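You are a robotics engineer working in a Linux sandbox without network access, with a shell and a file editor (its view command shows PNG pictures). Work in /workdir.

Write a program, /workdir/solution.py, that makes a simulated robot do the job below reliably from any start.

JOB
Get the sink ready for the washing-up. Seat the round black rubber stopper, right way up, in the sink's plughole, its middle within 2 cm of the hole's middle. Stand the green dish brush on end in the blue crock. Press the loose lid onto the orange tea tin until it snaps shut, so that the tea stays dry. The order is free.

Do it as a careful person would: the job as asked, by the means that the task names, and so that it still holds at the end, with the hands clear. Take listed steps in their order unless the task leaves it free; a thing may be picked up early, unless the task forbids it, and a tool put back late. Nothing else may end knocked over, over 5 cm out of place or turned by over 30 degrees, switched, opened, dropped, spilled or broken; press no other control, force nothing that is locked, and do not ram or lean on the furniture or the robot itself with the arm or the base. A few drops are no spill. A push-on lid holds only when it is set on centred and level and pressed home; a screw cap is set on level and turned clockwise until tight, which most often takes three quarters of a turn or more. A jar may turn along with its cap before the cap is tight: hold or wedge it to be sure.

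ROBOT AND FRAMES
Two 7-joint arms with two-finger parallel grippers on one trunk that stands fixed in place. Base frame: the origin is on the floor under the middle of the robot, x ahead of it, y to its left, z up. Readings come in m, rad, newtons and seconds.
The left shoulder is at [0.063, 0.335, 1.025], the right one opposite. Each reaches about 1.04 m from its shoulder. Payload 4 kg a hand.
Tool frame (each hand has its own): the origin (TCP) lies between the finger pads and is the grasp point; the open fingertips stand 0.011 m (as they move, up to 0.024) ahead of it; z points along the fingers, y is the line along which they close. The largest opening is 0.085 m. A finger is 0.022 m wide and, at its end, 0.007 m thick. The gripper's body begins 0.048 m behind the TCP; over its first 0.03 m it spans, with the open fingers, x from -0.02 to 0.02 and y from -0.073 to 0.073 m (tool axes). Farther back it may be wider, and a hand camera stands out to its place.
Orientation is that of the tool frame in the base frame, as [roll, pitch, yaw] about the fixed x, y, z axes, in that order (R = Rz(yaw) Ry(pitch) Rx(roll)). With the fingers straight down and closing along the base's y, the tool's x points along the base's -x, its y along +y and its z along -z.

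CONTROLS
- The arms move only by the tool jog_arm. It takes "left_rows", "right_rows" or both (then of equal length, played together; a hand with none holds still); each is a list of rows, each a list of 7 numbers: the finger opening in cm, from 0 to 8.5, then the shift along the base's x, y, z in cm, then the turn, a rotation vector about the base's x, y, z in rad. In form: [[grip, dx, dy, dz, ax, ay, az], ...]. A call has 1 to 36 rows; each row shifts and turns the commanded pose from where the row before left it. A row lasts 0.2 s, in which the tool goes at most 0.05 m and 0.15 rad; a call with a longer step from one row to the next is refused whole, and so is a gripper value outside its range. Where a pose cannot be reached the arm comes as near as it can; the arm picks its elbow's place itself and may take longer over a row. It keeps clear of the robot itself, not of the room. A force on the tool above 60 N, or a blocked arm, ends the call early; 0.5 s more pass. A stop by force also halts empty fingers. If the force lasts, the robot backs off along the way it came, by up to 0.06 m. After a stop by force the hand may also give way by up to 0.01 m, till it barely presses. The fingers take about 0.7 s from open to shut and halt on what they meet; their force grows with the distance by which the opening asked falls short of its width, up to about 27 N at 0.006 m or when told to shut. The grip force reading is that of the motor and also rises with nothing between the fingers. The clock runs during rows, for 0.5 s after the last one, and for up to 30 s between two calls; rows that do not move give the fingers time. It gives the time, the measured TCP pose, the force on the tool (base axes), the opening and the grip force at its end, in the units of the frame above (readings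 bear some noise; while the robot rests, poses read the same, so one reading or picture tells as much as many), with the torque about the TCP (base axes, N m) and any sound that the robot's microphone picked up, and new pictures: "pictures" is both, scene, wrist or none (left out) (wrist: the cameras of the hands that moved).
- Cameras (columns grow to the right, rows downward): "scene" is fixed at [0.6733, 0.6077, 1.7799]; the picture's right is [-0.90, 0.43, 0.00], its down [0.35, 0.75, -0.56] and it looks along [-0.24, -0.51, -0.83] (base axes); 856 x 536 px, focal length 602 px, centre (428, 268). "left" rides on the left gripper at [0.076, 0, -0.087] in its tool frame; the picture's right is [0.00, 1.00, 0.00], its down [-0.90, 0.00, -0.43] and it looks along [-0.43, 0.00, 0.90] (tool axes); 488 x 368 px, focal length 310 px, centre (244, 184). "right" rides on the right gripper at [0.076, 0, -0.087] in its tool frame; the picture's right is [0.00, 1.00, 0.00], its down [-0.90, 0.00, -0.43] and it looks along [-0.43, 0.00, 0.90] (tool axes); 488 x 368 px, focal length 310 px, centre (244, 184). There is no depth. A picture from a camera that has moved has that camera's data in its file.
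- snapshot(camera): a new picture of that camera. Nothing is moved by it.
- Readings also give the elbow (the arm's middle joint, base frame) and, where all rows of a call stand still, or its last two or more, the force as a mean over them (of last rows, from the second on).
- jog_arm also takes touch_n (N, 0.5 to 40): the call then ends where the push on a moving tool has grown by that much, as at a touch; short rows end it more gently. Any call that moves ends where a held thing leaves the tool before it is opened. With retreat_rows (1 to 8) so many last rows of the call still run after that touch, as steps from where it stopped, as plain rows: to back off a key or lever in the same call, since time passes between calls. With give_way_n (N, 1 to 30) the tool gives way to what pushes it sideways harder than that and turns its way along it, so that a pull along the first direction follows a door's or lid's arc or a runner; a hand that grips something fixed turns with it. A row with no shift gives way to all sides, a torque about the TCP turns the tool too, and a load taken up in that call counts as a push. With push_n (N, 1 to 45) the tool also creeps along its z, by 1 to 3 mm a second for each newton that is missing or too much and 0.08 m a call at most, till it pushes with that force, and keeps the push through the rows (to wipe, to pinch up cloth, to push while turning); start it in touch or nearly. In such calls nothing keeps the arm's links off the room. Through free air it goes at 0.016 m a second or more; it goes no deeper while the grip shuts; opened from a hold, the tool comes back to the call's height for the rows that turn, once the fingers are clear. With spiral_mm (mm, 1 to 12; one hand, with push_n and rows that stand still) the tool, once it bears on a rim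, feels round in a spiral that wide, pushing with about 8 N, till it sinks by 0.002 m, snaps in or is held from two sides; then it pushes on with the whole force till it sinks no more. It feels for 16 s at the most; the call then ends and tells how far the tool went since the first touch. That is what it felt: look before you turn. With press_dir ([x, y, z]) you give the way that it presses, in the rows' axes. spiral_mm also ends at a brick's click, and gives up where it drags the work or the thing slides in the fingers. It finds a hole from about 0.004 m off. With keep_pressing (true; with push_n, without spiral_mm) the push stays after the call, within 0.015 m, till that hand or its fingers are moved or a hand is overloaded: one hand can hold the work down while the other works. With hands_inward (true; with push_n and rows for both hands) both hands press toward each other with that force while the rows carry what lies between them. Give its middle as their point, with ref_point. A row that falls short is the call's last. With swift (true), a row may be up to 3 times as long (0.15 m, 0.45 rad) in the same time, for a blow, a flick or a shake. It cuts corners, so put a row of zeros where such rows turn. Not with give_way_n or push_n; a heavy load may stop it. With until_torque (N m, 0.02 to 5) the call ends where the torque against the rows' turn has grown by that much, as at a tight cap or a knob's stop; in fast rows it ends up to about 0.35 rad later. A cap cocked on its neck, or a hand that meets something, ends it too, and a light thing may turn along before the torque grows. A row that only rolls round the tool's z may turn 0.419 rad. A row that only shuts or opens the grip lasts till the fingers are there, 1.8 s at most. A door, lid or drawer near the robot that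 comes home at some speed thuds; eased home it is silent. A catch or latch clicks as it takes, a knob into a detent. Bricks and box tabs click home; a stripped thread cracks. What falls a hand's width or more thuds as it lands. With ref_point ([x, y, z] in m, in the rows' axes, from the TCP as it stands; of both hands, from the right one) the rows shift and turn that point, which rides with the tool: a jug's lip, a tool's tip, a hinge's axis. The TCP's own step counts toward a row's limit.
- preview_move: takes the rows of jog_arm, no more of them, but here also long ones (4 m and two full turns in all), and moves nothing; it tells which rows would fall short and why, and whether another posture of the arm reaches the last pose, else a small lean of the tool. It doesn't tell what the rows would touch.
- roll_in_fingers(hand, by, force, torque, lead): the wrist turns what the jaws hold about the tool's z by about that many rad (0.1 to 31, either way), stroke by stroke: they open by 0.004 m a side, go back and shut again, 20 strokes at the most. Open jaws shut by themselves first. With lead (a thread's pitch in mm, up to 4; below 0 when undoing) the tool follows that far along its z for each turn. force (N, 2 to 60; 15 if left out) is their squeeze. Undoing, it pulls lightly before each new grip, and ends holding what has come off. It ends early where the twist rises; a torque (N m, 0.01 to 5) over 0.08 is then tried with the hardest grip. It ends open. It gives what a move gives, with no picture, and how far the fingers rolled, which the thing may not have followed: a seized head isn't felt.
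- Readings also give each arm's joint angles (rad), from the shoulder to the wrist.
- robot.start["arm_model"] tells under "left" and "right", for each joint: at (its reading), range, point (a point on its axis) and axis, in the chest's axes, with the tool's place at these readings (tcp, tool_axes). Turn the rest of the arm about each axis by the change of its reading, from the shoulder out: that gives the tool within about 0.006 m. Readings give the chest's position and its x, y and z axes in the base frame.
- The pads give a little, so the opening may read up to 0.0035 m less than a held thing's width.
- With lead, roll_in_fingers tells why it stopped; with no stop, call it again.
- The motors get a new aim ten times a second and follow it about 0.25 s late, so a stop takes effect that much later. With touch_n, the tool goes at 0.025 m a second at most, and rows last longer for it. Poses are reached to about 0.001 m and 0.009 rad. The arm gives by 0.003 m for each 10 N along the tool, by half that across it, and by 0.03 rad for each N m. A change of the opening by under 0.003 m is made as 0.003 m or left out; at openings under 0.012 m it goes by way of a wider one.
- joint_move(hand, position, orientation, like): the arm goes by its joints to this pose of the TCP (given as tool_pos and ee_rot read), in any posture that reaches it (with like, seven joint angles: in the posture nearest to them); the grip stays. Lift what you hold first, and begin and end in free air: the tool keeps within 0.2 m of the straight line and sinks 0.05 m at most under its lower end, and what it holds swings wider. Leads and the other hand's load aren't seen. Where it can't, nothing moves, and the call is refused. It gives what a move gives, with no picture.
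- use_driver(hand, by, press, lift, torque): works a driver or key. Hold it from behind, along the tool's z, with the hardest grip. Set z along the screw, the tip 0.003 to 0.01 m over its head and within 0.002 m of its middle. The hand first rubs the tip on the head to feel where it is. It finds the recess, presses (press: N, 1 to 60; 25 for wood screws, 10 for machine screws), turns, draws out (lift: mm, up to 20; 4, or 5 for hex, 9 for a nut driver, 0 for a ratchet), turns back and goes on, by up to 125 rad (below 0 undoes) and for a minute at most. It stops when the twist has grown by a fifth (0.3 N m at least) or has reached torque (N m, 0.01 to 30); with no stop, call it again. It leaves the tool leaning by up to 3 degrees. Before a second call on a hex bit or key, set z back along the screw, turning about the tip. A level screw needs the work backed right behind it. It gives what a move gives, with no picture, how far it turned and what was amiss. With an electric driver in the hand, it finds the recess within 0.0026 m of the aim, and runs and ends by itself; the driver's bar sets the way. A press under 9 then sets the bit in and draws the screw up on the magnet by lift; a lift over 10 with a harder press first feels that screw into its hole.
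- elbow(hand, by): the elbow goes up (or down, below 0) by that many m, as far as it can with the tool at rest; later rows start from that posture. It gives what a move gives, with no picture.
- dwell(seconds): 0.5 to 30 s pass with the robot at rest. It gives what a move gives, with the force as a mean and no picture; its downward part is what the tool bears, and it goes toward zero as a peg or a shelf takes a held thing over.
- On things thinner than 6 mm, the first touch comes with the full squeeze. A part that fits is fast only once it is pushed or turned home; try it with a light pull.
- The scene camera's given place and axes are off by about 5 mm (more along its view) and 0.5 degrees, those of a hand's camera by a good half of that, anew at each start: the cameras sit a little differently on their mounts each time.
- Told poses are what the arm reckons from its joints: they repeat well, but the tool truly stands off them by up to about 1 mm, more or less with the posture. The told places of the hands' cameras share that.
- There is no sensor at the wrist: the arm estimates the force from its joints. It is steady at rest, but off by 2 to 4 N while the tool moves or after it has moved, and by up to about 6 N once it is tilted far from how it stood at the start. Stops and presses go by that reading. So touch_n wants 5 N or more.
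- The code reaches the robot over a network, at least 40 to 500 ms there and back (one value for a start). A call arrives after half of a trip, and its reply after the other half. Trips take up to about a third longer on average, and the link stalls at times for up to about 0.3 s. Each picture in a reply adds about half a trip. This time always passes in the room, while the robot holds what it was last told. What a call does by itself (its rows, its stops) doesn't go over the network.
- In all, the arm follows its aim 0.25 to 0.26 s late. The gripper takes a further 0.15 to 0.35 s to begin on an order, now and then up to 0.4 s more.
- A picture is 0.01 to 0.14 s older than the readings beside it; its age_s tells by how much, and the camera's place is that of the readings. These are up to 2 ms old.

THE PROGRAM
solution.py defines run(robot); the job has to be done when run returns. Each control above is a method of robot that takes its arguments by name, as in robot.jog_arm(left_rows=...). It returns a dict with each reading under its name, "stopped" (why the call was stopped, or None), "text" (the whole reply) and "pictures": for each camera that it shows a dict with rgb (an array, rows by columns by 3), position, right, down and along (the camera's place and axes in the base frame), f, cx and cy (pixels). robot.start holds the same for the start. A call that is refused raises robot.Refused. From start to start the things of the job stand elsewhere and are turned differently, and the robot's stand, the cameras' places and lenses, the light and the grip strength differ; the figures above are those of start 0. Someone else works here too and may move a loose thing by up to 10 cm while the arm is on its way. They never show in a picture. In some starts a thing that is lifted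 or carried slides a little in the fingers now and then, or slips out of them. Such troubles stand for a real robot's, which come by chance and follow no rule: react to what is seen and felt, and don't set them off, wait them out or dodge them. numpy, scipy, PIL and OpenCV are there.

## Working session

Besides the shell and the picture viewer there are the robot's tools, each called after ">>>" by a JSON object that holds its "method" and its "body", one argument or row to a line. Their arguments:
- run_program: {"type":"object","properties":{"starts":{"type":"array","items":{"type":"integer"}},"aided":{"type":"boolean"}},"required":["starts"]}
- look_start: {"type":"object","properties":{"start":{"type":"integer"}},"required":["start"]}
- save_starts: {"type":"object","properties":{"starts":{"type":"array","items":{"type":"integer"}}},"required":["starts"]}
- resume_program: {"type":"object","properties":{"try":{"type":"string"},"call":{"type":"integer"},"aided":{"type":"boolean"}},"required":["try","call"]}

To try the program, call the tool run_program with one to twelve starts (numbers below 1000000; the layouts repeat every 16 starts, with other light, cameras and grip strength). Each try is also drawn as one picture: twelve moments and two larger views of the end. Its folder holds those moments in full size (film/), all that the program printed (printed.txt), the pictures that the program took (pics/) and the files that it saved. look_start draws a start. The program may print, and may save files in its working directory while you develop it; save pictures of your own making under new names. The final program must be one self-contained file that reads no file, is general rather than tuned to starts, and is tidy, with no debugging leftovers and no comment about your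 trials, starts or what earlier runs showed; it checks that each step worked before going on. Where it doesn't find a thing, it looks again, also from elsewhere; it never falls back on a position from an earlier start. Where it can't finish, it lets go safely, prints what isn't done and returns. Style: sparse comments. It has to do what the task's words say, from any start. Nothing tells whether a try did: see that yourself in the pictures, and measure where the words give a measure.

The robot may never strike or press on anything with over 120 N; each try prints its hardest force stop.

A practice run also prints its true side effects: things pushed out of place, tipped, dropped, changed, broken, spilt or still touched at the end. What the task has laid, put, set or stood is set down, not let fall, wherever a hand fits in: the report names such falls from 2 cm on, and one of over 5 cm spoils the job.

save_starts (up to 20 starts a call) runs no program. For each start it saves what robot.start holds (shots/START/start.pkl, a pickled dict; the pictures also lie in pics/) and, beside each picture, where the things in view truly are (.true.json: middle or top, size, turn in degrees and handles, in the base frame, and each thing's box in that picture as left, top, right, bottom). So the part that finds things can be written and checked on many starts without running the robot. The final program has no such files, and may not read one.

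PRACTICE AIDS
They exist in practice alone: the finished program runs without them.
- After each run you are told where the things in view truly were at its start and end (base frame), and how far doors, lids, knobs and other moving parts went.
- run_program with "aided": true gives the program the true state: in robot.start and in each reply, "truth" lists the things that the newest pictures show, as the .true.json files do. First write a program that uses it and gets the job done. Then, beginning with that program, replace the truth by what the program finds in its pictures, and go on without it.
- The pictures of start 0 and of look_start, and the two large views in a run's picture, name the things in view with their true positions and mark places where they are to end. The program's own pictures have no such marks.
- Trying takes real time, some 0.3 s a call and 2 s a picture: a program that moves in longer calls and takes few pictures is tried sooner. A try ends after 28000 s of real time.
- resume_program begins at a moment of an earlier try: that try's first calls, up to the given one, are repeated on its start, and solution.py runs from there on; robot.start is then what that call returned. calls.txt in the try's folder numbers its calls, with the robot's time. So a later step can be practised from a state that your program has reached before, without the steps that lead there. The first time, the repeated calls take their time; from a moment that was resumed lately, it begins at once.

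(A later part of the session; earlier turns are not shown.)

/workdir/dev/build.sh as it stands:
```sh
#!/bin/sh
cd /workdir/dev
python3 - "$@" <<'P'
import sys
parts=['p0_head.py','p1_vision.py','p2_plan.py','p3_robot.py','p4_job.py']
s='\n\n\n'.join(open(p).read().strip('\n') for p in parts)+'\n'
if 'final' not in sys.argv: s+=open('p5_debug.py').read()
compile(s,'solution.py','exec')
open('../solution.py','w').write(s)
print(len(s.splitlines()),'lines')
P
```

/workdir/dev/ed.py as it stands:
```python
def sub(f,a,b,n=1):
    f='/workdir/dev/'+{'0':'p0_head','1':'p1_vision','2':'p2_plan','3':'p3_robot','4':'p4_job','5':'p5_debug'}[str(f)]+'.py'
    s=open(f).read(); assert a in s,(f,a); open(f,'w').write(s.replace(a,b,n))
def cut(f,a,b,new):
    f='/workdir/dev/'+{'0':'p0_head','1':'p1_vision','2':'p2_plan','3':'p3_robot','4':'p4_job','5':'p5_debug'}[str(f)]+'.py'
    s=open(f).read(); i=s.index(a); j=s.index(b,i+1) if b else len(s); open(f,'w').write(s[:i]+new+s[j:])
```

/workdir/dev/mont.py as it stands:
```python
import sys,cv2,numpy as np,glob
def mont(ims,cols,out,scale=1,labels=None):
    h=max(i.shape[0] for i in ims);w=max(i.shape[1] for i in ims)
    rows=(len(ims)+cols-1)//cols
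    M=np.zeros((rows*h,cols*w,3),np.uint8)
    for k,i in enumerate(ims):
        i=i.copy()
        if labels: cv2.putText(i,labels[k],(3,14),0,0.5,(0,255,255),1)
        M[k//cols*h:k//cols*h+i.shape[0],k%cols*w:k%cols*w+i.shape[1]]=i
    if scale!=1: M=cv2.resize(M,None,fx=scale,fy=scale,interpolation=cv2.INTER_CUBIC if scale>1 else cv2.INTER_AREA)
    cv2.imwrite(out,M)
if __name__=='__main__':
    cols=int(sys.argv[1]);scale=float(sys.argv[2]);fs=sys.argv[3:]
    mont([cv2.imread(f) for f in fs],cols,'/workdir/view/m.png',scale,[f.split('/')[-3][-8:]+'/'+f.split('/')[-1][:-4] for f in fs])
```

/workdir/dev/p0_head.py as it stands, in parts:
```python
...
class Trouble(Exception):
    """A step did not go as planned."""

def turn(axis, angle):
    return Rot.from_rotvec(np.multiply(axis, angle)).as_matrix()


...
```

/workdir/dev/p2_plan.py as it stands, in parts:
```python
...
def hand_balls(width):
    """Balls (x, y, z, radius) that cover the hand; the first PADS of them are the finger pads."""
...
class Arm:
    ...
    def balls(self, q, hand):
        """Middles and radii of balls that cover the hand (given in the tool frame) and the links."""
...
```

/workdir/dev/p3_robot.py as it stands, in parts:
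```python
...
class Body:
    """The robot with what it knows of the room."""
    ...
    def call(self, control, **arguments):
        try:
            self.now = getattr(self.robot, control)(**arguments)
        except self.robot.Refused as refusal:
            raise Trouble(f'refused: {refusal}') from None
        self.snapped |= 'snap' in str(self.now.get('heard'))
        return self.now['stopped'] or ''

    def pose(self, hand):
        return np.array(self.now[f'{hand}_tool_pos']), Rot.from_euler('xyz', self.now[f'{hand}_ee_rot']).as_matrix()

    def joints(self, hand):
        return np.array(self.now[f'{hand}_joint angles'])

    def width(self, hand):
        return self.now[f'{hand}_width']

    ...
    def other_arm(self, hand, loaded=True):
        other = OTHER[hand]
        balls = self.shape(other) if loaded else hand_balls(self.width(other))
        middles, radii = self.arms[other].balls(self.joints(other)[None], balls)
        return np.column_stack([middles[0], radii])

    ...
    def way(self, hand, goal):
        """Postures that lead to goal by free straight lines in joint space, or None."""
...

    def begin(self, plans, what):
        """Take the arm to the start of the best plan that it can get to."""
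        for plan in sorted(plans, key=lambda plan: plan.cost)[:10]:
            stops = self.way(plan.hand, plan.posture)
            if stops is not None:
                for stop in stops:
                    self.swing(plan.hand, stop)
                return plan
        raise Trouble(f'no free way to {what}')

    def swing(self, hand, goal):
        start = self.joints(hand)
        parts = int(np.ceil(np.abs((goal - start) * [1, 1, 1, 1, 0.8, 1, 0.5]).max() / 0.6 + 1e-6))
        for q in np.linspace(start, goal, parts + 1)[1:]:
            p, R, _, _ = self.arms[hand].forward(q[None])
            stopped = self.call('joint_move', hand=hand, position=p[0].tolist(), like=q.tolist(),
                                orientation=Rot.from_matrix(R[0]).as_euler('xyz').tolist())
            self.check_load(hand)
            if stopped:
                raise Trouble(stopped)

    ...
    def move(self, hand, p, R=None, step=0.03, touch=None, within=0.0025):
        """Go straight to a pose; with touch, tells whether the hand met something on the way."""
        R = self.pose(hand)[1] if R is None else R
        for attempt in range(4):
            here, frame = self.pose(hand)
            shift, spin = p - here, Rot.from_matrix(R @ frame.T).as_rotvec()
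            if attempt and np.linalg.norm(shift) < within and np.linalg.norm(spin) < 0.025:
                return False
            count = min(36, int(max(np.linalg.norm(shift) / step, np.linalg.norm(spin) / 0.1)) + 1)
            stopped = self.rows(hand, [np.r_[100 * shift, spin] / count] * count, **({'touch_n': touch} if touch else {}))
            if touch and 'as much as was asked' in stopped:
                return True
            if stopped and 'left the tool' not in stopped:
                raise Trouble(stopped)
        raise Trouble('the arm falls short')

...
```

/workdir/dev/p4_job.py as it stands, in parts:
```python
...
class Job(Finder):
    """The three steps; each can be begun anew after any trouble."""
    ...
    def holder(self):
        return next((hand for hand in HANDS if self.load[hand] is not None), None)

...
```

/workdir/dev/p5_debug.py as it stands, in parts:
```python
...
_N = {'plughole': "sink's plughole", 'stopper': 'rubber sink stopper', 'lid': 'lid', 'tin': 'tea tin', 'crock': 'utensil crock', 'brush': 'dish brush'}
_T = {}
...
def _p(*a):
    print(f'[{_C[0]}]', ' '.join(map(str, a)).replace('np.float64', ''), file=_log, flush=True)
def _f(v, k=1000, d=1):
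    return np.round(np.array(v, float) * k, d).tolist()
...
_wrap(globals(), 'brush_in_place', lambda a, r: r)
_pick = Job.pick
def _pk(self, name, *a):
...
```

>>> {"method": "run_program", "body": {
  "starts": [32,34,35,39,40,41],
  "aided": true
}}

```text
start 32: the program ran to its end; ended at 272 s after 101 calls; force stops 0; side effects: none; picture: runs/010_start32/film.png
truly, at the start (base frame, m): rubber sink stopper middle [0.47, -0.22, 0.627], turned -90.0 degrees; sink's plughole top [0.689, -0.337, 0.612], turned -90.0 degrees; dish brush middle [0.699, 0.24, 0.851], turned 76.0 degrees; utensil crock middle [0.377, 0.115, 0.912], turned -161.0 degrees; tea tin middle [0.591, 0.207, 0.888], turned 90.0 degrees; lid middle [0.53, 0.37, 0.841], turned -90.0 degrees
truly, at the end (base frame, m): rubber sink stopper middle [0.691, -0.335, 0.628], turned 165.0 degrees; sink's plughole top [0.689, -0.337, 0.612], turned -90.0 degrees; dish brush middle [0.403, 0.125, 0.94], turned 1.0 degrees; utensil crock middle [0.377, 0.115, 0.912], turned -161.0 degrees; tea tin middle [0.589, 0.203, 0.888], turned 90.0 degrees
truly, parts that move: tap spout turns from 0 (shut) to -50 (open) degrees: 0 at the start, 0 to 0 on the way, 0 at the end; tap lever turns from 0 (shut) to 36 (open) degrees: -0 at the start, -0 to -0 on the way, -0 at the end; tap heat collar turns from 0 (shut) to 40 (open) degrees: 0 at the start, 0 to 0 on the way, 0 at the end

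start 34: the program ran to its end; ended at 319 s after 146 calls; force stops 0; side effects: brush is still touched; picture: runs/010_start34/film.png
truly, at the start (base frame, m): rubber sink stopper middle [0.42, -0.17, 0.627], turned -90.0 degrees; sink's plughole top [0.639, -0.287, 0.612], turned -90.0 degrees; dish brush middle [0.857, 0.199, 0.851], turned -130.0 degrees; utensil crock middle [0.361, 0.287, 0.912], turned -100.0 degrees; tea tin middle [0.616, 0.35, 0.888], turned -74.0 degrees; lid middle [0.48, 0.42, 0.841], turned -90.0 degrees
truly, at the end (base frame, m): rubber sink stopper middle [0.64, -0.286, 0.628], turned 135.0 degrees; sink's plughole top [0.639, -0.287, 0.612], turned -90.0 degrees; dish brush middle [0.285, 0.516, 1.196], turned -46.0 degrees; utensil crock middle [0.361, 0.287, 0.912], turned -100.0 degrees; tea tin middle [0.615, 0.346, 0.888], turned -74.0 degrees
truly, parts that move: tap spout turns from 0 (shut) to -50 (open) degrees: 0 at the start, 0 to 0 on the way, 0 at the end; tap lever turns from 0 (shut) to 36 (open) degrees: -0 at the start, -0 to -0 on the way, -0 at the end; tap heat collar turns from 0 (shut) to 40 (open) degrees: 0 at the start, 0 to 0 on the way, 0 at the end
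Trying again: the arm falls short
Trying again: the brush is not where it was
Trying again: refused: it found no way there; nothing moved
Trying again: refused: it found no way there; nothing moved
Trying again: refused: it found no way there; nothing moved
Trying again: refused: it found no way there; nothing moved
Trying again: refused: it found no way there; nothing moved
Trying again: refused: it found no way there; nothing moved
Not done: standing the brush in the crock

start 35: the program ran to its end; ended at 251 s after 110 calls; force stops 0; side effects: none; picture: runs/010_start35/film.png
truly, at the start (base frame, m): rubber sink stopper middle [0.42, -0.22, 0.627], turned -90.0 degrees; sink's plughole top [0.639, -0.337, 0.612], turned -90.0 degrees; dish brush middle [0.668, 0.142, 0.851], turned -94.0 degrees; utensil crock middle [0.491, 0.224, 0.912], turned -25.0 degrees; tea tin middle [0.352, 0.295, 0.888], turned 92.0 degrees
truly, at the end (base frame, m): rubber sink stopper middle [0.641, -0.336, 0.628], turned 15.0 degrees; sink's plughole top [0.639, -0.337, 0.612], turned -90.0 degrees; dish brush middle [0.468, 0.203, 0.941], turned 42.0 degrees; utensil crock middle [0.491, 0.224, 0.912], turned -25.0 degrees; tea tin middle [0.349, 0.291, 0.888], turned 93.0 degrees; lid middle [0.349, 0.291, 0.939], turned -177.0 degrees
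truly, parts that move: tap spout turns from 0 (shut) to -50 (open) degrees: 0 at the start, 0 to 0 on the way, 0 at the end; tap lever turns from 0 (shut) to 36 (open) degrees: -0 at the start, -0 to -0 on the way, -0 at the end

start 39: the program ran to its end; ended at 230 s after 107 calls; force stops 0; side effects: none; picture: runs/010_start39/film.png
truly, at the start (base frame, m): rubber sink stopper middle [0.42, -0.27, 0.627], turned -90.0 degrees; sink's plughole top [0.639, -0.387, 0.612], turned -90.0 degrees; dish brush middle [0.739, 0.231, 0.851], turned 129.0 degrees; utensil crock middle [0.425, -0.034, 0.912], turned -50.0 degrees; tea tin middle [0.642, 0.077, 0.888], turned 86.0 degrees; lid middle [0.48, 0.32, 0.841], turned -90.0 degrees
truly, at the end (base frame, m): rubber sink stopper middle [0.642, -0.386, 0.628], turned 135.0 degrees; sink's plughole top [0.639, -0.387, 0.612], turned -90.0 degrees; dish brush middle [0.452, -0.036, 0.94], turned -9.0 degrees; utensil crock middle [0.425, -0.034, 0.912], turned -50.0 degrees; tea tin middle [0.646, 0.079, 0.888], turned 85.0 degrees
truly, parts that move: tap spout turns from 0 (shut) to -50 (open) degrees: 0 at the start, 0 to 0 on the way, 0 at the end; tap lever turns from 0 (shut) to 36 (open) degrees: -0 at the start, -0 to -0 on the way, -0 at the end; tap heat collar turns from 0 (shut) to 40 (open) degrees: 0 at the start, 0 to 0 on the way, 0 at the end

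start 40: the program ran to its end; ended at 336 s after 147 calls; force stops 0; side effects: none; picture: runs/010_start40/film.png
truly, at the start (base frame, m): rubber sink stopper middle [0.42, -0.27, 0.627], turned -90.0 degrees; sink's plughole top [0.639, -0.387, 0.612], turned -90.0 degrees; dish brush middle [0.795, 0.223, 0.851], turned -39.0 degrees; utensil crock middle [0.367, 0.005, 0.912], turned -93.0 degrees; tea tin middle [0.35, 0.131, 0.888], turned 96.0 degrees; lid middle [0.48, 0.32, 0.841], turned -90.0 degrees
truly, at the end (base frame, m): rubber sink stopper middle [0.641, -0.386, 0.627], turned 135.0 degrees; sink's plughole top [0.639, -0.387, 0.612], turned -90.0 degrees; dish brush middle [0.809, 0.307, 0.851], turned -31.0 degrees; utensil crock middle [0.367, 0.005, 0.912], turned -93.0 degrees; tea tin middle [0.348, 0.127, 0.888], turned 96.0 degrees
truly, parts that move: tap spout turns from 0 (shut) to -50 (open) degrees: 0 at the start, 0 to 0 on the way, 0 at the end; tap lever turns from 0 (shut) to 36 (open) degrees: -0 at the start, -0 to -0 on the way, -0 at the end; tap heat collar turns from 0 (shut) to 40 (open) degrees: 0 at the start, 0 to 0 on the way, 0 at the end
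Trying again: the brush is not where it was
Trying again: refused: it found no way there; nothing moved
Trying again: refused: it found no way there; nothing moved
Trying again: refused: it found no way there; nothing moved
Trying again: refused: it found no way there; nothing moved
Trying again: refused: it found no way there; nothing moved
Trying again: refused: it found no way there; nothing moved
Not done: standing the brush in the crock

start 41: the program ran to its end; ended at 279 s after 118 calls; force stops 0; side effects: none; picture: runs/010_start41/film.png
truly, at the start (base frame, m): rubber sink stopper middle [0.42, -0.22, 0.627], turned -90.0 degrees; sink's plughole top [0.639, -0.337, 0.612], turned -90.0 degrees; dish brush middle [0.688, 0.318, 0.851], turned 166.0 degrees; utensil crock middle [0.502, 0.142, 0.912], turned 48.0 degrees; tea tin middle [0.327, 0.313, 0.888], turned 46.0 degrees; lid middle [0.48, 0.37, 0.841], turned -90.0 degrees
truly, at the end (base frame, m): rubber sink stopper middle [0.641, -0.334, 0.627], turned 165.0 degrees; sink's plughole top [0.639, -0.337, 0.612], turned -90.0 degrees; dish brush middle [0.522, 0.126, 0.94], turned -44.0 degrees; utensil crock middle [0.502, 0.142, 0.912], turned 48.0 degrees; tea tin middle [0.322, 0.314, 0.888], turned 47.0 degrees; lid middle [0.322, 0.314, 0.939], turned -134.0 degrees
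truly, parts that move: tap spout turns from 0 (shut) to -50 (open) degrees: 0 at the start, 0 to 0 on the way, 0 at the end; tap lever turns from 0 (shut) to 36 (open) degrees: -0 at the start, -0 to -0 on the way, -0 at the end; tap heat collar turns from 0 (shut) to 40 (open) degrees: 0 at the start, 0 to 0 on the way, 0 at the end
```

```bash
cd /workdir; grep -B6 -m1 "falls short" runs/010_start34/log.txt | cut -c1-190; echo; grep -B14 -A8 -m1 "refused" runs/010_start34/log.txt | grep -v "plan (" | cut -c1-190; echo; grep -B22 -A3 -m1 "refused" runs/010_start40/log.txt | grep -v "plan (" | cut -c1-190; grep -n -i -B2 -m2 "refus" runs/010_start40/calls.txt | cut -c1-330
```

```text
[42]   match lid 0.9319999999999999 0.52 [0.47, 0.41] ([-10.0, -10.0], (-5.0))
[45] begin ('a resting place', 'right', (0.69), [0.3, -0.5, 1.25], [0.0, 0.0, -1.0], [0.2, -0.0, 0.2, -0.0, -0.0, 0.0, 0.0]) 0.0s
[45] plan ('left', 12, 69, (0.18)) 0.1s
[47] begin ('the lid', 'left', (0.18), [0.479, 0.419, 1.077], [0.0, 0.0, -1.0], '') 0.0s
[48]   match lid 0.832 0.94 [0.483, 0.417] ([2.9, -2.7], (-0.5))
[50]   match lid 0.832 0.88 [0.48, 0.419] ([-0.1, -0.5], (-0.5))
[54] close_tin TROUBLE the arm falls short

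[106] begin ('the brush', 'left', (3.61), [0.777, 0.212, 1.077], [0.38, 0.36, -0.85], '') 0.0s
[107] brush_in_place True 0.0s
[110] brush_in_place True 0.0s
[113] set_grip ('left', 0, 0.0211, [0.7938, 0.2273, 0.8614]) 0.0s
[114]    T dish brush [0.827, 0.261, 0.851] -136.0 2
[114] picked brush [[-126.2, 0.0, 104.6], [-765.6, 0.0, 643.3]]
[115]    T dish brush [0.828, 0.26, 0.88] -136.0 4
[116]    T dish brush [0.811, 0.243, 1.043] -136.0 4
[117]    T dish brush [0.664, 0.288, 1.081] -123.0 13
[118]    T dish brush [0.493, 0.303, 1.096] -101.0 37
[119]    T dish brush [0.373, 0.246, 1.148] -68.0 73
[119] begin ('the crock', 'left', (1.97), [0.366, 0.264, 1.202], [0.25, -0.61, -0.75], '') 0.0s
[121] begin TROUBLE refused: it found no way there; nothing moved
[121] stand_brush TROUBLE refused: it found no way there; nothing moved
[124] begin ('the crock', 'left', (1.63), [0.366, 0.264, 1.202], [0.25, -0.61, -0.75], '') 0.0s
[125] begin TROUBLE refused: it found no way there; nothing moved
[125] stand_brush TROUBLE refused: it found no way there; nothing moved
[128] begin ('the crock', 'left', (1.63), [0.366, 0.264, 1.202], [0.25, -0.61, -0.75], '') 0.0s
[129] begin TROUBLE refused: it found no way there; nothing moved

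[91] begin ('the brush', 'left', (1.67), [0.725, 0.356, 1.077], [0.45, -0.27, -0.85], '') 0.0s
[92] brush_in_place True 0.0s
[95] brush_in_place True 0.0s
[99] set_grip ('left', 0, 0.0248, [0.7453, 0.3438, 0.8614]) 0.0s
[100]    T dish brush [0.809, 0.308, 0.876] -30.0 2
[100] picked brush [[147.1, 0.0, 100.9], [874.5, 0.0, 485.0]]
[101]    T dish brush [0.809, 0.308, 0.905] -30.0 2
[102]    T dish brush [0.789, 0.321, 1.067] -30.0 3
[103]    T dish brush [0.64, 0.123, 1.096] -3.0 55
[104]    T dish brush [0.364, -0.006, 1.144] 68.0 84
[104] begin ('the crock', 'left', (1.13), [0.366, -0.005, 1.218], [-0.3, -0.73, -0.61], '') 0.0s
[106] begin TROUBLE refused: it found no way there; nothing moved
[106] stand_brush TROUBLE refused: it found no way there; nothing moved
[109] begin ('the crock', 'left', (0.87), [0.366, -0.005, 1.218], [-0.3, -0.73, -0.61], '') 0.0s
```

```bash
cd /workdir/dev; python3 - <<'E'
from ed import *
sub(3,'''        raise Trouble('the arm falls short')''','''        if np.linalg.norm(p - self.pose(hand)[0]) > max(within, 0.004):
            raise Trouble('the arm falls short')
        return False''')
cut(3,"    def begin(","    def swing(",'''    def begin(self, plans, what):
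        """Take the arm to the start of the best plan that it can get to."""
        tried = []
        for plan in sorted(plans, key=lambda plan: plan.cost):
            if len(tried) < 20 and all(np.abs(plan.posture - posture).max() > 0.3 for posture in tried):
                tried.append(plan.posture)
                stops = self.way(plan.hand, plan.posture)
                with suppress(Refusal):
                    for stop in stops or ():
                        self.swing(plan.hand, stop)
                    if stops:
                        return plan
        raise Trouble(f'no free way to {what}')

''')
sub(3,"raise Trouble(f'refused: {refusal}') from None","raise Refusal(str(refusal)) from None")
sub(0,'''def turn(''','''class Refusal(Trouble):
    """The robot would not make a move."""


def turn(''')
sub(5,"_pick = Job.pick",'''_call = Body.call
def _cl(self, control, **k):
    try:
        return _call(self, control, **k)
    except Refusal as r:
        if 'like' in k:
            h = k['hand']; q = np.linspace(self.joints(h), k['like'], 8)
            m, rad = self.arms[h].balls(q, hand_balls(self.width(h))); o = self.other_arm(h, False)
            d = np.linalg.norm(m[:, :, None] - o[:, :3], axis=-1) - rad[:, None] - o[:, 3]
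            own = np.linalg.norm(m[:, :-10, None] - m[:, None, -10:-5], axis=-1) - rad[:-10, None] - rad[-10:-5]
            _p('REFUSED', h, _f(q[0], 1, 2), _f(q[-1], 1, 2), _f(k['position'], 1, 3), 'other', round(d.min(), 3), [int(i) for i in np.unravel_index(d.argmin(), d.shape)], 'own', round(own.min(), 3))
        raise
Body.call = _cl
_pick = Job.pick''')
E
./build.sh
```

```text
1310 lines
```

>>> {"method": "run_program", "body": {
  "starts": [34,40,42,43,44,45,46,47],
  "aided": true
}}

```text
start 34: the program ran to its end; ended at 287 s after 123 calls; force stops 0; side effects: none; picture: runs/011_start34/film.png
truly, at the start (base frame, m): rubber sink stopper middle [0.42, -0.17, 0.627], turned -90.0 degrees; sink's plughole top [0.639, -0.287, 0.612], turned -90.0 degrees; dish brush middle [0.857, 0.199, 0.851], turned -130.0 degrees; utensil crock middle [0.361, 0.287, 0.912], turned -100.0 degrees; tea tin middle [0.616, 0.35, 0.888], turned -74.0 degrees; lid middle [0.48, 0.42, 0.841], turned -90.0 degrees
truly, at the end (base frame, m): rubber sink stopper middle [0.64, -0.285, 0.627], turned 45.0 degrees; sink's plughole top [0.639, -0.287, 0.612], turned -90.0 degrees; dish brush middle [0.375, 0.263, 0.94], turned -47.0 degrees; utensil crock middle [0.361, 0.287, 0.912], turned -100.0 degrees
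truly, parts that move: tap spout turns from 0 (shut) to -50 (open) degrees: 0 at the start, 0 to 0 on the way, 0 at the end; tap lever turns from 0 (shut) to 36 (open) degrees: -0 at the start, -0 to -0 on the way, -0 at the end; tap heat collar turns from 0 (shut) to 40 (open) degrees: 0 at the start, 0 to 0 on the way, 0 at the end
Trying again: the stopper is not where it was

start 40: the program ran to its end; ended at 277 s after 118 calls; force stops 0; side effects: none; picture: runs/011_start40/film.png
truly, at the start (base frame, m): rubber sink stopper middle [0.42, -0.27, 0.627], turned -90.0 degrees; sink's plughole top [0.639, -0.387, 0.612], turned -90.0 degrees; dish brush middle [0.795, 0.223, 0.851], turned -39.0 degrees; utensil crock middle [0.367, 0.005, 0.912], turned -93.0 degrees; tea tin middle [0.35, 0.131, 0.888], turned 96.0 degrees; lid middle [0.48, 0.32, 0.841], turned -90.0 degrees
truly, at the end (base frame, m): rubber sink stopper middle [0.64, -0.386, 0.628], turned -75.0 degrees; sink's plughole top [0.639, -0.387, 0.612], turned -90.0 degrees; dish brush middle [0.379, 0.028, 0.938], turned -120.0 degrees; utensil crock middle [0.367, 0.005, 0.912], turned -93.0 degrees; tea tin middle [0.347, 0.133, 0.888], turned 96.0 degrees
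truly, parts that move: tap spout turns from 0 (shut) to -50 (open) degrees: 0 at the start, 0 to 0 on the way, 0 at the end; tap lever turns from 0 (shut) to 36 (open) degrees: -0 at the start, -0 to -0 on the way, -0 at the end; tap heat collar turns from 0 (shut) to 40 (open) degrees: 0 at the start, 0 to 0 on the way, 0 at the end
Trying again: the stopper is not where it was

start 42: the program ran to its end; ended at 246 s after 111 calls; force stops 0; side effects: none; picture: runs/011_start42/film.png
truly, at the start (base frame, m): rubber sink stopper middle [0.646, -0.278, 0.627], turned -8.0 degrees; sink's plughole top [0.639, -0.387, 0.612], turned -90.0 degrees; dish brush middle [0.765, 0.113, 0.851], turned -102.0 degrees; utensil crock middle [0.365, -0.07, 0.912], turned 142.0 degrees; tea tin middle [0.367, 0.218, 0.888], turned -62.0 degrees; lid middle [0.48, 0.32, 0.841], turned -90.0 degrees
truly, at the end (base frame, m): rubber sink stopper middle [0.639, -0.386, 0.628], turned -8.0 degrees; sink's plughole top [0.639, -0.387, 0.612], turned -90.0 degrees; dish brush middle [0.4, -0.087, 0.946], turned -23.0 degrees; utensil crock middle [0.365, -0.07, 0.912], turned 142.0 degrees
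truly, parts that move: tap spout turns from 0 (shut) to -50 (open) degrees: 0 at the start, 0 to 0 on the way, 0 at the end
Trying again: the lid is not where it was

start 43: the program ran to its end; ended at 330 s after 162 calls; force stops 0; side effects: none; picture: runs/011_start43/film.png
truly, at the start (base frame, m): rubber sink stopper middle [0.47, -0.22, 0.627], turned -90.0 degrees; sink's plughole top [0.689, -0.337, 0.612], turned -90.0 degrees; dish brush middle [0.824, 0.264, 0.851], turned 169.0 degrees; utensil crock middle [0.386, 0.147, 0.912], turned 45.0 degrees; tea tin middle [0.673, 0.417, 0.888], turned 170.0 degrees
truly, at the end (base frame, m): rubber sink stopper middle [0.693, -0.34, 0.628], turned 15.0 degrees; sink's plughole top [0.689, -0.337, 0.612], turned -90.0 degrees; dish brush middle [0.39, 0.119, 0.94], turned -87.0 degrees; utensil crock middle [0.386, 0.147, 0.912], turned 45.0 degrees; tea tin middle [0.673, 0.417, 0.888], turned 170.0 degrees
truly, parts that move: tap spout turns from 0 (shut) to -50 (open) degrees: 0 at the start, 0 to 0 on the way, 0 at the end; tap lever turns from 0 (shut) to 36 (open) degrees: -0 at the start, -0 to -0 on the way, -0 at the end; tap heat collar turns from 0 (shut) to 40 (open) degrees: 0 at the start, 0 to 0 on the way, 0 at the end
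Trying again: it slipped out of the fingers
Trying again: a finger came down on the lid
Trying again: a finger came down on the lid
Trying again: a finger came down on the lid
Trying again: a finger came down on the lid
Trying again: a finger came down on the lid
Trying again: a finger came down on the lid
Not done: snapping the lid onto the tea tin

start 44: the program ran to its end; ended at 249 s after 113 calls; force stops 0; side effects: none; picture: runs/011_start44/film.png
truly, at the start (base frame, m): rubber sink stopper middle [0.42, -0.22, 0.627], turned -90.0 degrees; sink's plughole top [0.639, -0.337, 0.612], turned -90.0 degrees; dish brush middle [0.598, 0.19, 0.851], turned 178.0 degrees; utensil crock middle [0.382, 0.196, 0.912], turned -123.0 degrees; tea tin middle [0.359, 0.41, 0.888], turned -128.0 degrees; lid middle [0.48, 0.37, 0.841], turned -90.0 degrees
truly, at the end (base frame, m): rubber sink stopper middle [0.641, -0.334, 0.627], turned 165.0 degrees; sink's plughole top [0.639, -0.337, 0.612], turned -90.0 degrees; dish brush middle [0.378, 0.222, 0.941], turned 82.0 degrees; utensil crock middle [0.382, 0.196, 0.912], turned -123.0 degrees; tea tin middle [0.354, 0.41, 0.888], turned -128.0 degrees; lid middle [0.354, 0.41, 0.939], turned -38.0 degrees
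truly, parts that move: tap spout turns from 0 (shut) to -50 (open) degrees: 0 at the start, 0 to 0 on the way, 0 at the end; tap lever turns from 0 (shut) to 36 (open) degrees: -0 at the start, -0 to -0 on the way, -0 at the end; tap heat collar turns from 0 (shut) to 40 (open) degrees: 0 at the start, 0 to 0 on the way, 0 at the end

start 45: the program ran to its end; ended at 301 s after 132 calls; force stops 0; side effects: none; picture: runs/011_start45/film.png
truly, at the start (base frame, m): rubber sink stopper middle [0.47, -0.27, 0.627], turned -90.0 degrees; sink's plughole top [0.689, -0.387, 0.612], turned -90.0 degrees; dish brush middle [0.782, 0.002, 0.851], turned -100.0 degrees; utensil crock middle [0.425, 0.142, 0.912], turned -66.0 degrees; tea tin middle [0.65, 0.392, 0.888], turned 98.0 degrees; lid middle [0.53, 0.32, 0.841], turned -90.0 degrees
truly, at the end (base frame, m): rubber sink stopper middle [0.687, -0.386, 0.628], turned 163.0 degrees; sink's plughole top [0.689, -0.387, 0.612], turned -90.0 degrees; dish brush middle [0.453, 0.142, 0.94], turned 16.0 degrees; utensil crock middle [0.425, 0.142, 0.912], turned -66.0 degrees; tea tin middle [0.653, 0.389, 0.888], turned 98.0 degrees
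truly, parts that move: tap spout turns from 0 (shut) to -50 (open) degrees: 0 at the start, 0 to 0 on the way, 0 at the end; tap lever turns from 0 (shut) to 36 (open) degrees: -0 at the start, -0 to -0 on the way, -0 at the end; tap heat collar turns from 0 (shut) to 40 (open) degrees: 0 at the start, 0 to 0 on the way, 0 at the end
Trying again: the stopper is not where it was

start 46: the program ran to its end; ended at 331 s after 155 calls; force stops 0; side effects: none; picture: runs/011_start46/film.png
truly, at the start (base frame, m): rubber sink stopper middle [0.42, -0.22, 0.627], turned -90.0 degrees; sink's plughole top [0.639, -0.337, 0.612], turned -90.0 degrees; dish brush middle [0.772, -0.037, 0.851], turned 12.0 degrees; utensil crock middle [0.361, 0.148, 0.912], turned 35.0 degrees; tea tin middle [0.318, 0.308, 0.888], turned 23.0 degrees; lid middle [0.48, 0.37, 0.841], turned -90.0 degrees
truly, at the end (base frame, m): rubber sink stopper middle [0.637, -0.336, 0.63], turned 165.0 degrees; sink's plughole top [0.639, -0.337, 0.612], turned -90.0 degrees; dish brush middle [0.359, 0.173, 0.939], turned -91.0 degrees; utensil crock middle [0.361, 0.148, 0.912], turned 35.0 degrees; tea tin middle [0.314, 0.31, 0.888], turned 24.0 degrees; lid middle [0.314, 0.31, 0.939], turned -66.0 degrees
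truly, parts that move: tap spout turns from 0 (shut) to -50 (open) degrees: 0 at the start, 0 to 0 on the way, 0 at the end; tap lever turns from 0 (shut) to 36 (open) degrees: -0 at the start, -0 to -0 on the way, -0 at the end; tap heat collar turns from 0 (shut) to 40 (open) degrees: 0 at the start, 0 to 0 on the way, 0 at the end
Trying again: the brush is not where it was
Trying again: it slipped out of the fingers

start 47: the program ran to its end; ended at 313 s after 119 calls; force stops 0; side effects: none; picture: runs/011_start47/film.png
truly, at the start (base frame, m): rubber sink stopper middle [0.37, -0.17, 0.627], turned -90.0 degrees; sink's plughole top [0.589, -0.287, 0.612], turned -90.0 degrees; dish brush middle [0.555, 0.05, 0.851], turned 88.0 degrees; utensil crock middle [0.396, 0.212, 0.912], turned -159.0 degrees; tea tin middle [0.473, 0.525, 0.888], turned -50.0 degrees; tap spout middle [0.733, -0.27, 1.132], turned to 0.0 degrees (shut 0.0, open -50.0)
truly, at the end (base frame, m): rubber sink stopper middle [0.589, -0.285, 0.628], turned 106.0 degrees; sink's plughole top [0.589, -0.287, 0.612], turned -90.0 degrees; dish brush middle [0.409, 0.182, 0.941], turned 116.0 degrees; utensil crock middle [0.396, 0.212, 0.912], turned -159.0 degrees; tea tin middle [0.468, 0.525, 0.888], turned -49.0 degrees; lid middle [0.468, 0.525, 0.939], turned -49.0 degrees
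truly, parts that move: tap spout turns from 0 (shut) to -50 (open) degrees: 0 at the start, 0 to 0 on the way, 0 at the end; tap lever turns from 0 (shut) to 36 (open) degrees: -0 at the start, -0 to -0 on the way, -0 at the end; tap heat collar turns from 0 (shut) to 40 (open) degrees: 0 at the start, 0 to 0 on the way, 0 at the end
Trying again: the stopper is not where it was
```

```bash
cd /workdir; grep -h REFUSED runs/011*/log.txt | cut -c1-220; grep -B12 -A16 -m1 "slipped" runs/011_start43/log.txt | grep -v "plan (" | cut -c1-170; echo; grep -B10 -A5 -m1 "slipped" runs/011_start46/log.txt | grep -v "plan (" | cut -c1-170; grep "T rubber" runs/011_start46/log.txt | tail -3;  grep "T rubber" runs/011_start45/log.txt | tail -2
```

```text
[43] picked lid [0.0, 14.2, 0.0]
[44]    T lid [0.531, 0.369, 0.896] -90.0 0
[45]    T lid [0.528, 0.369, 1.065] -90.0 1
[46]    T lid [0.579, 0.397, 1.052] -49.0 1
[47]    T lid [0.625, 0.426, 1.036] -10.0 1
[47] begin ('the tin', 'left', (0.49), [0.623, 0.425, 1.049], [0.0, 0.0, -1.0], '') 0.0s
[48] held_lid ([0.0, 14.2, 0.0], [0.5, 22.0, 0.0], [1.5, -0.6, 12.7]) 0.0s
[48]   match tin 0.832 0.88 [0.673, 0.417] ([-0.5, -0.2], (0.2))
[49]    T lid [0.678, 0.404, 0.951] -6.0 21
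[49]    stop jog_arm stopped in row 5 (left hand): the held thing left the tool; the comman None [0.6779, 0.4068, 0.9899] [-0.1, 1.5, -1.4]
[50]    stop jog_arm stopped in row 5 (left hand): the force on the tool changed by as much None [0.6784, 0.4069, 0.9858] [1.5, 0.1, -1.5]
[50] close_tin TROUBLE it slipped out of the fingers
[51]    T lid [0.679, 0.403, 0.951] -6.0 21
[51]    stop jog_arm stopped in row 2 (left hand): the held thing left the tool; the comman None [0.6822, 0.4013, 1.021] [1.6, 1.4, -1.8]
[54] begin ('a place to look from', 'left', (0.34), [0.593, 0.21, 1.207], [0.28, 0.0, -0.96], '') 0.0s
[55]   match lid 0.832 0.54 [0.687, 0.461] ([8.0, 58.5], (-3.8))
[55]   match lid 0.9319999999999999 0.79 [0.678, 0.412] ([-1.4, 8.8], (-5.6))
[56] begin ('a place to look from', 'left', (0.09), [0.629, 0.412, 1.174], [0.28, 0.0, -0.96], '') 0.0s
[57]   match lid 0.832 0.65 [0.675, 0.392] ([-3.9, -10.7], (-1.7))
[57]   match lid 0.9319999999999999 0.87 [0.678, 0.404] ([-1.4, 1.4], (-3.0))
[58] begin ('the lid', 'left', (1.05), [0.678, 0.404, 1.077], [0.0, 0.0, -1.0], '') 0.0s
[59]   match lid 0.9319999999999999 0.87 [0.673, 0.405] ([-5.5, 1.8], (-0.1))
[61]   match lid 0.9319999999999999 0.8 [0.671, 0.405] ([-7.8, 2.0], (4.0))
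[63]   match lid 0.9319999999999999 0.84 [0.671, 0.405] ([-8.3, 2.1], (4.3))
[66]    stop jog_arm stopped in row 2 (left hand): the force on the tool changed by as much None [0.6709, 0.4055, 0.9554] [0.3, 0.4, -1.0]
[66] close_tin TROUBLE a finger came down on the lid
[69] begin ('a place to look from', 'left', (0.12), [0.622, 0.405, 1.174], [0.28, 0.0, -0.96], '') 0.0s

[97] begin ('the brush', 'right', (1.64), [0.695, -0.009, 1.077], [0.51, 0.13, -0.85], '') 0.4s
[98] brush_in_place True 0.0s
[101] brush_in_place True 0.0s
[104] set_grip ('right', 0, 0.0248, [0.7173, -0.0036, 0.8602]) 0.0s
[105]    T dish brush [0.792, 0.017, 0.877] 14.0 5
[105] picked brush [[147.1, 0.0, 100.9], [874.5, 0.0, 485.0]]
[106]    T dish brush [0.771, 0.062, 0.846] 26.0 164
[106]    stop jog_arm stopped in row 2 (right hand): the held thing left the tool; the comma None [0.718, -0.003, 0.9174] [0.1, -0.8, 0.4]
[106] stand_brush TROUBLE it slipped out of the fingers
[107]    T dish brush [0.773, 0.056, 0.844] 22.0 144
[112] begin ('a resting place', 'right', (0.59), [0.3, -0.5, 1.25], [0.0, 0.0, -1.0], '') 0.4s
[114] begin ('a place to look from', 'left', (0.26), [0.554, 0.248, 1.207], [0.2, -0.2, -0.96], '') 0.0s
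[117] begin ('a place to look from', 'left', (0.22), [0.389, 0.464, 1.207], [0.28, 0.0, -0.96], '') 0.0s
[120] begin ('a place to look from', 'left', (0.81), [0.65, 0.078, 1.193], [0.38, -0.2, -0.9], '') 0.0s
[30]    T rubber sink stopper [0.507, -0.335, 0.652] -142.0 0
[33]    T rubber sink stopper [0.637, -0.336, 0.652] 165.0 4
[34]    T rubber sink stopper [0.637, -0.336, 0.63] 165.0 4
[45]    T rubber sink stopper [0.685, -0.386, 0.653] 163.0 0
[46]    T rubber sink stopper [0.687, -0.386, 0.628] 163.0 0
```

```bash
cd /workdir; head -c 600 runs/011_start43/calls.txt; echo; sed -n '40,70p' runs/011_start43/calls.txt | cut -c1-110; ls runs/011_start43/pics | grep png | tr '\n' ' '
```

```text
1 8.5 s joint_move
2 11.7 s joint_move
3 14.8 s joint_move
4 14.9 s snapshot
5 17.9 s joint_move
6 19.7 s joint_move
7 19.8 s snapshot
8 22.1 s joint_move
9 26.6 s joint_move
10 28.4 s jog_arm
11 41.7 s jog_arm
12 47.8 s jog_arm
13 47.9 s snapshot
14 48.8 s jog_arm
15 51.1 s jog_arm
16 52.9 s jog_arm
17 54.1 s jog_arm
18 60.9 s jog_arm
19 63.5 s jog_arm
20 66.1 s jog_arm
21 67.1 s jog_arm
22 72.9 s jog_arm
23 74.9 s jog_arm
24 76.7 s jog_arm
25 77.8 s jog_arm
26 77.9 s snapshot
27 79.0 s jog_arm
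28 80.8 s jog_arm
29 83.1 s jog_arm
30 84.9 s jog_arm
31 88.0 s joint_move
32 90.8 s joint_move
33 
40 108.2 s jog_arm
41 110.7 s jog_arm
42 112.8 s jog_arm
43 114.0 s jog_arm
44 115.0 s jog_arm
45 116.7 s jog_arm
46 119.3 s joint_move
47 121.9 s joint_move
48 122.0 s snapshot
49 124.0 s jog_arm
50 125.6 s jog_arm
51 126.6 s jog_arm
52 127.6 s jog_arm
53 129.8 s jog_arm
54 132.4 s joint_move
55 132.6 s snapshot
56 136.9 s joint_move
57 137.0 s snapshot
58 140.8 s joint_move
59 140.9 s snapshot
60 145.1 s jog_arm
61 145.2 s snapshot
62 146.4 s jog_arm
63 146.5 s snapshot
64 147.4 s jog_arm
65 148.3 s jog_arm
66 150.8 s jog_arm
67 151.8 s jog_arm
68 152.9 s jog_arm
69 155.4 s joint_move
70 155.5 s snapshot
000_left.png 000_right.png 000_scene.png 006_left.png 009_right.png 019_right.png 036_right.png 046_left.png 051_left.png 054_left.png 065_left.png 074_left.png 076_left.png 079_left.png 081_left.png 083_left.png 091_left.png 094_left.png 096_left.png 098_left.png 105_left.png 107_left.png 110_left.png 117_left.png 119_left.png 121_left.png 124_left.png 130_left.png 133_left.png 135_left.png 142_left.png 144_left.png 146_left.png 148_left.png 155_left.png 161_left.png 164_left.png 182_right.png 185_right.png 191_right.png 
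```

```bash
cd /workdir; P=$PWD/runs/011_start43/pics; python3 dev/mont.py 3 0.9 $P/065_left.png $P/074_left.png $P/076_left.png $P/079_left.png $P/081_left.png $P/083_left.png && echo ok
```

```text
ok
```

View /workdir/view/m.png

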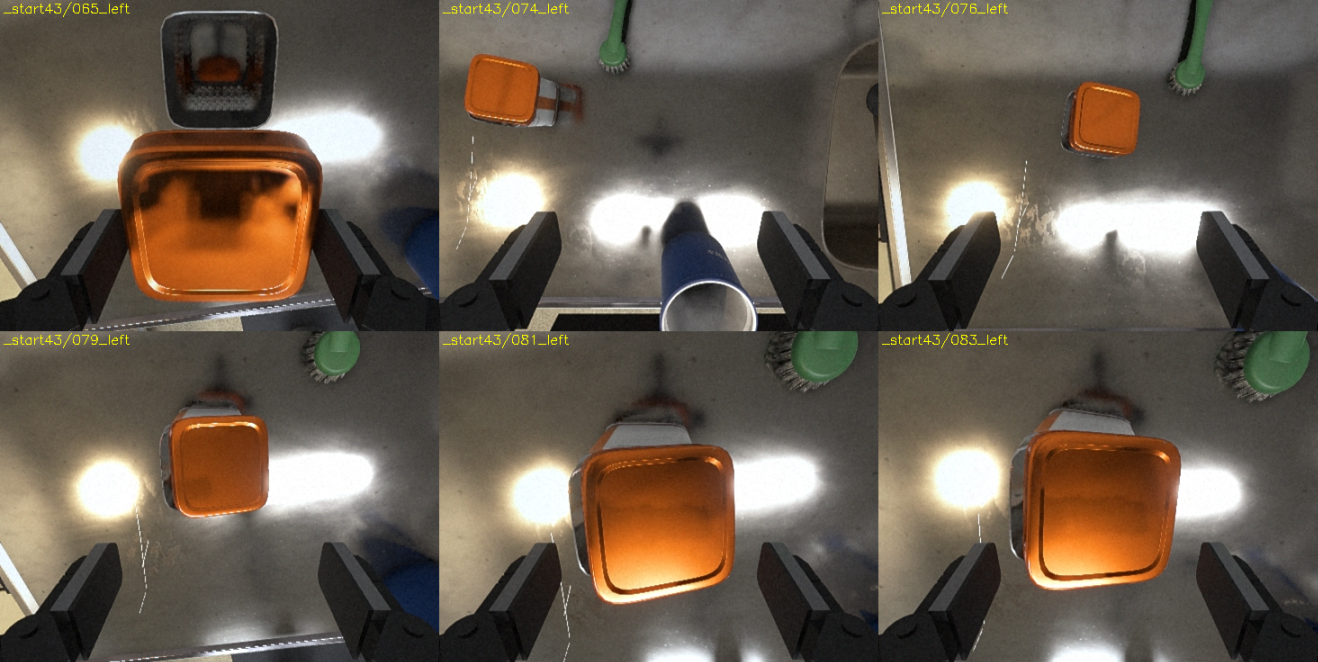

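```bash
cd /workdir/dev; cat > sm.sh <<'E'
#!/bin/sh
# summary of troubles in a run batch
for d in /workdir/runs/$1*; do echo "== ${d##*/} snap:$(grep -c ' snap ' $d/log.txt)"; grep -E "REFUSED|SLID|(seat_stopper|close_tin|stand_brush) (TROUBLE|\(False)" $d/log.txt | cut -c1-${2:-130} | head -${3:-8}; done
E
chmod +x sm.sh; python3 - <<'E'
from ed import *
sub(5,'''def _cl(self, control, **k):
    try:
        return _call(self, control, **k)''','''_H = {}
def _cl(self, control, **k):
    try:
        r = _call(self, control, **k)
        h = self.holder()
        if h and _N[self.source[0]] in _T:
            p, R = self.pose(h); t = _T[_N[self.source[0]]]; loc = R.T @ (t['centre'] - p)
            if 'loc' not in _H: _H.update(loc=loc, t0=self.now['time_s'])
            if np.linalg.norm(loc - _H['loc']) > 0.0045:
                _p('SLID', self.source[0], _f(loc - _H['loc'], 1000, 0), 'tilt', t['tilt'], 'z', t['centre'][2], 'after', round(self.now['time_s'] - _H['t0'], 1)); _H['loc'] = loc
        else: _H.clear()
        return r''')
E
./build.sh
```

```text
1319 lines
```

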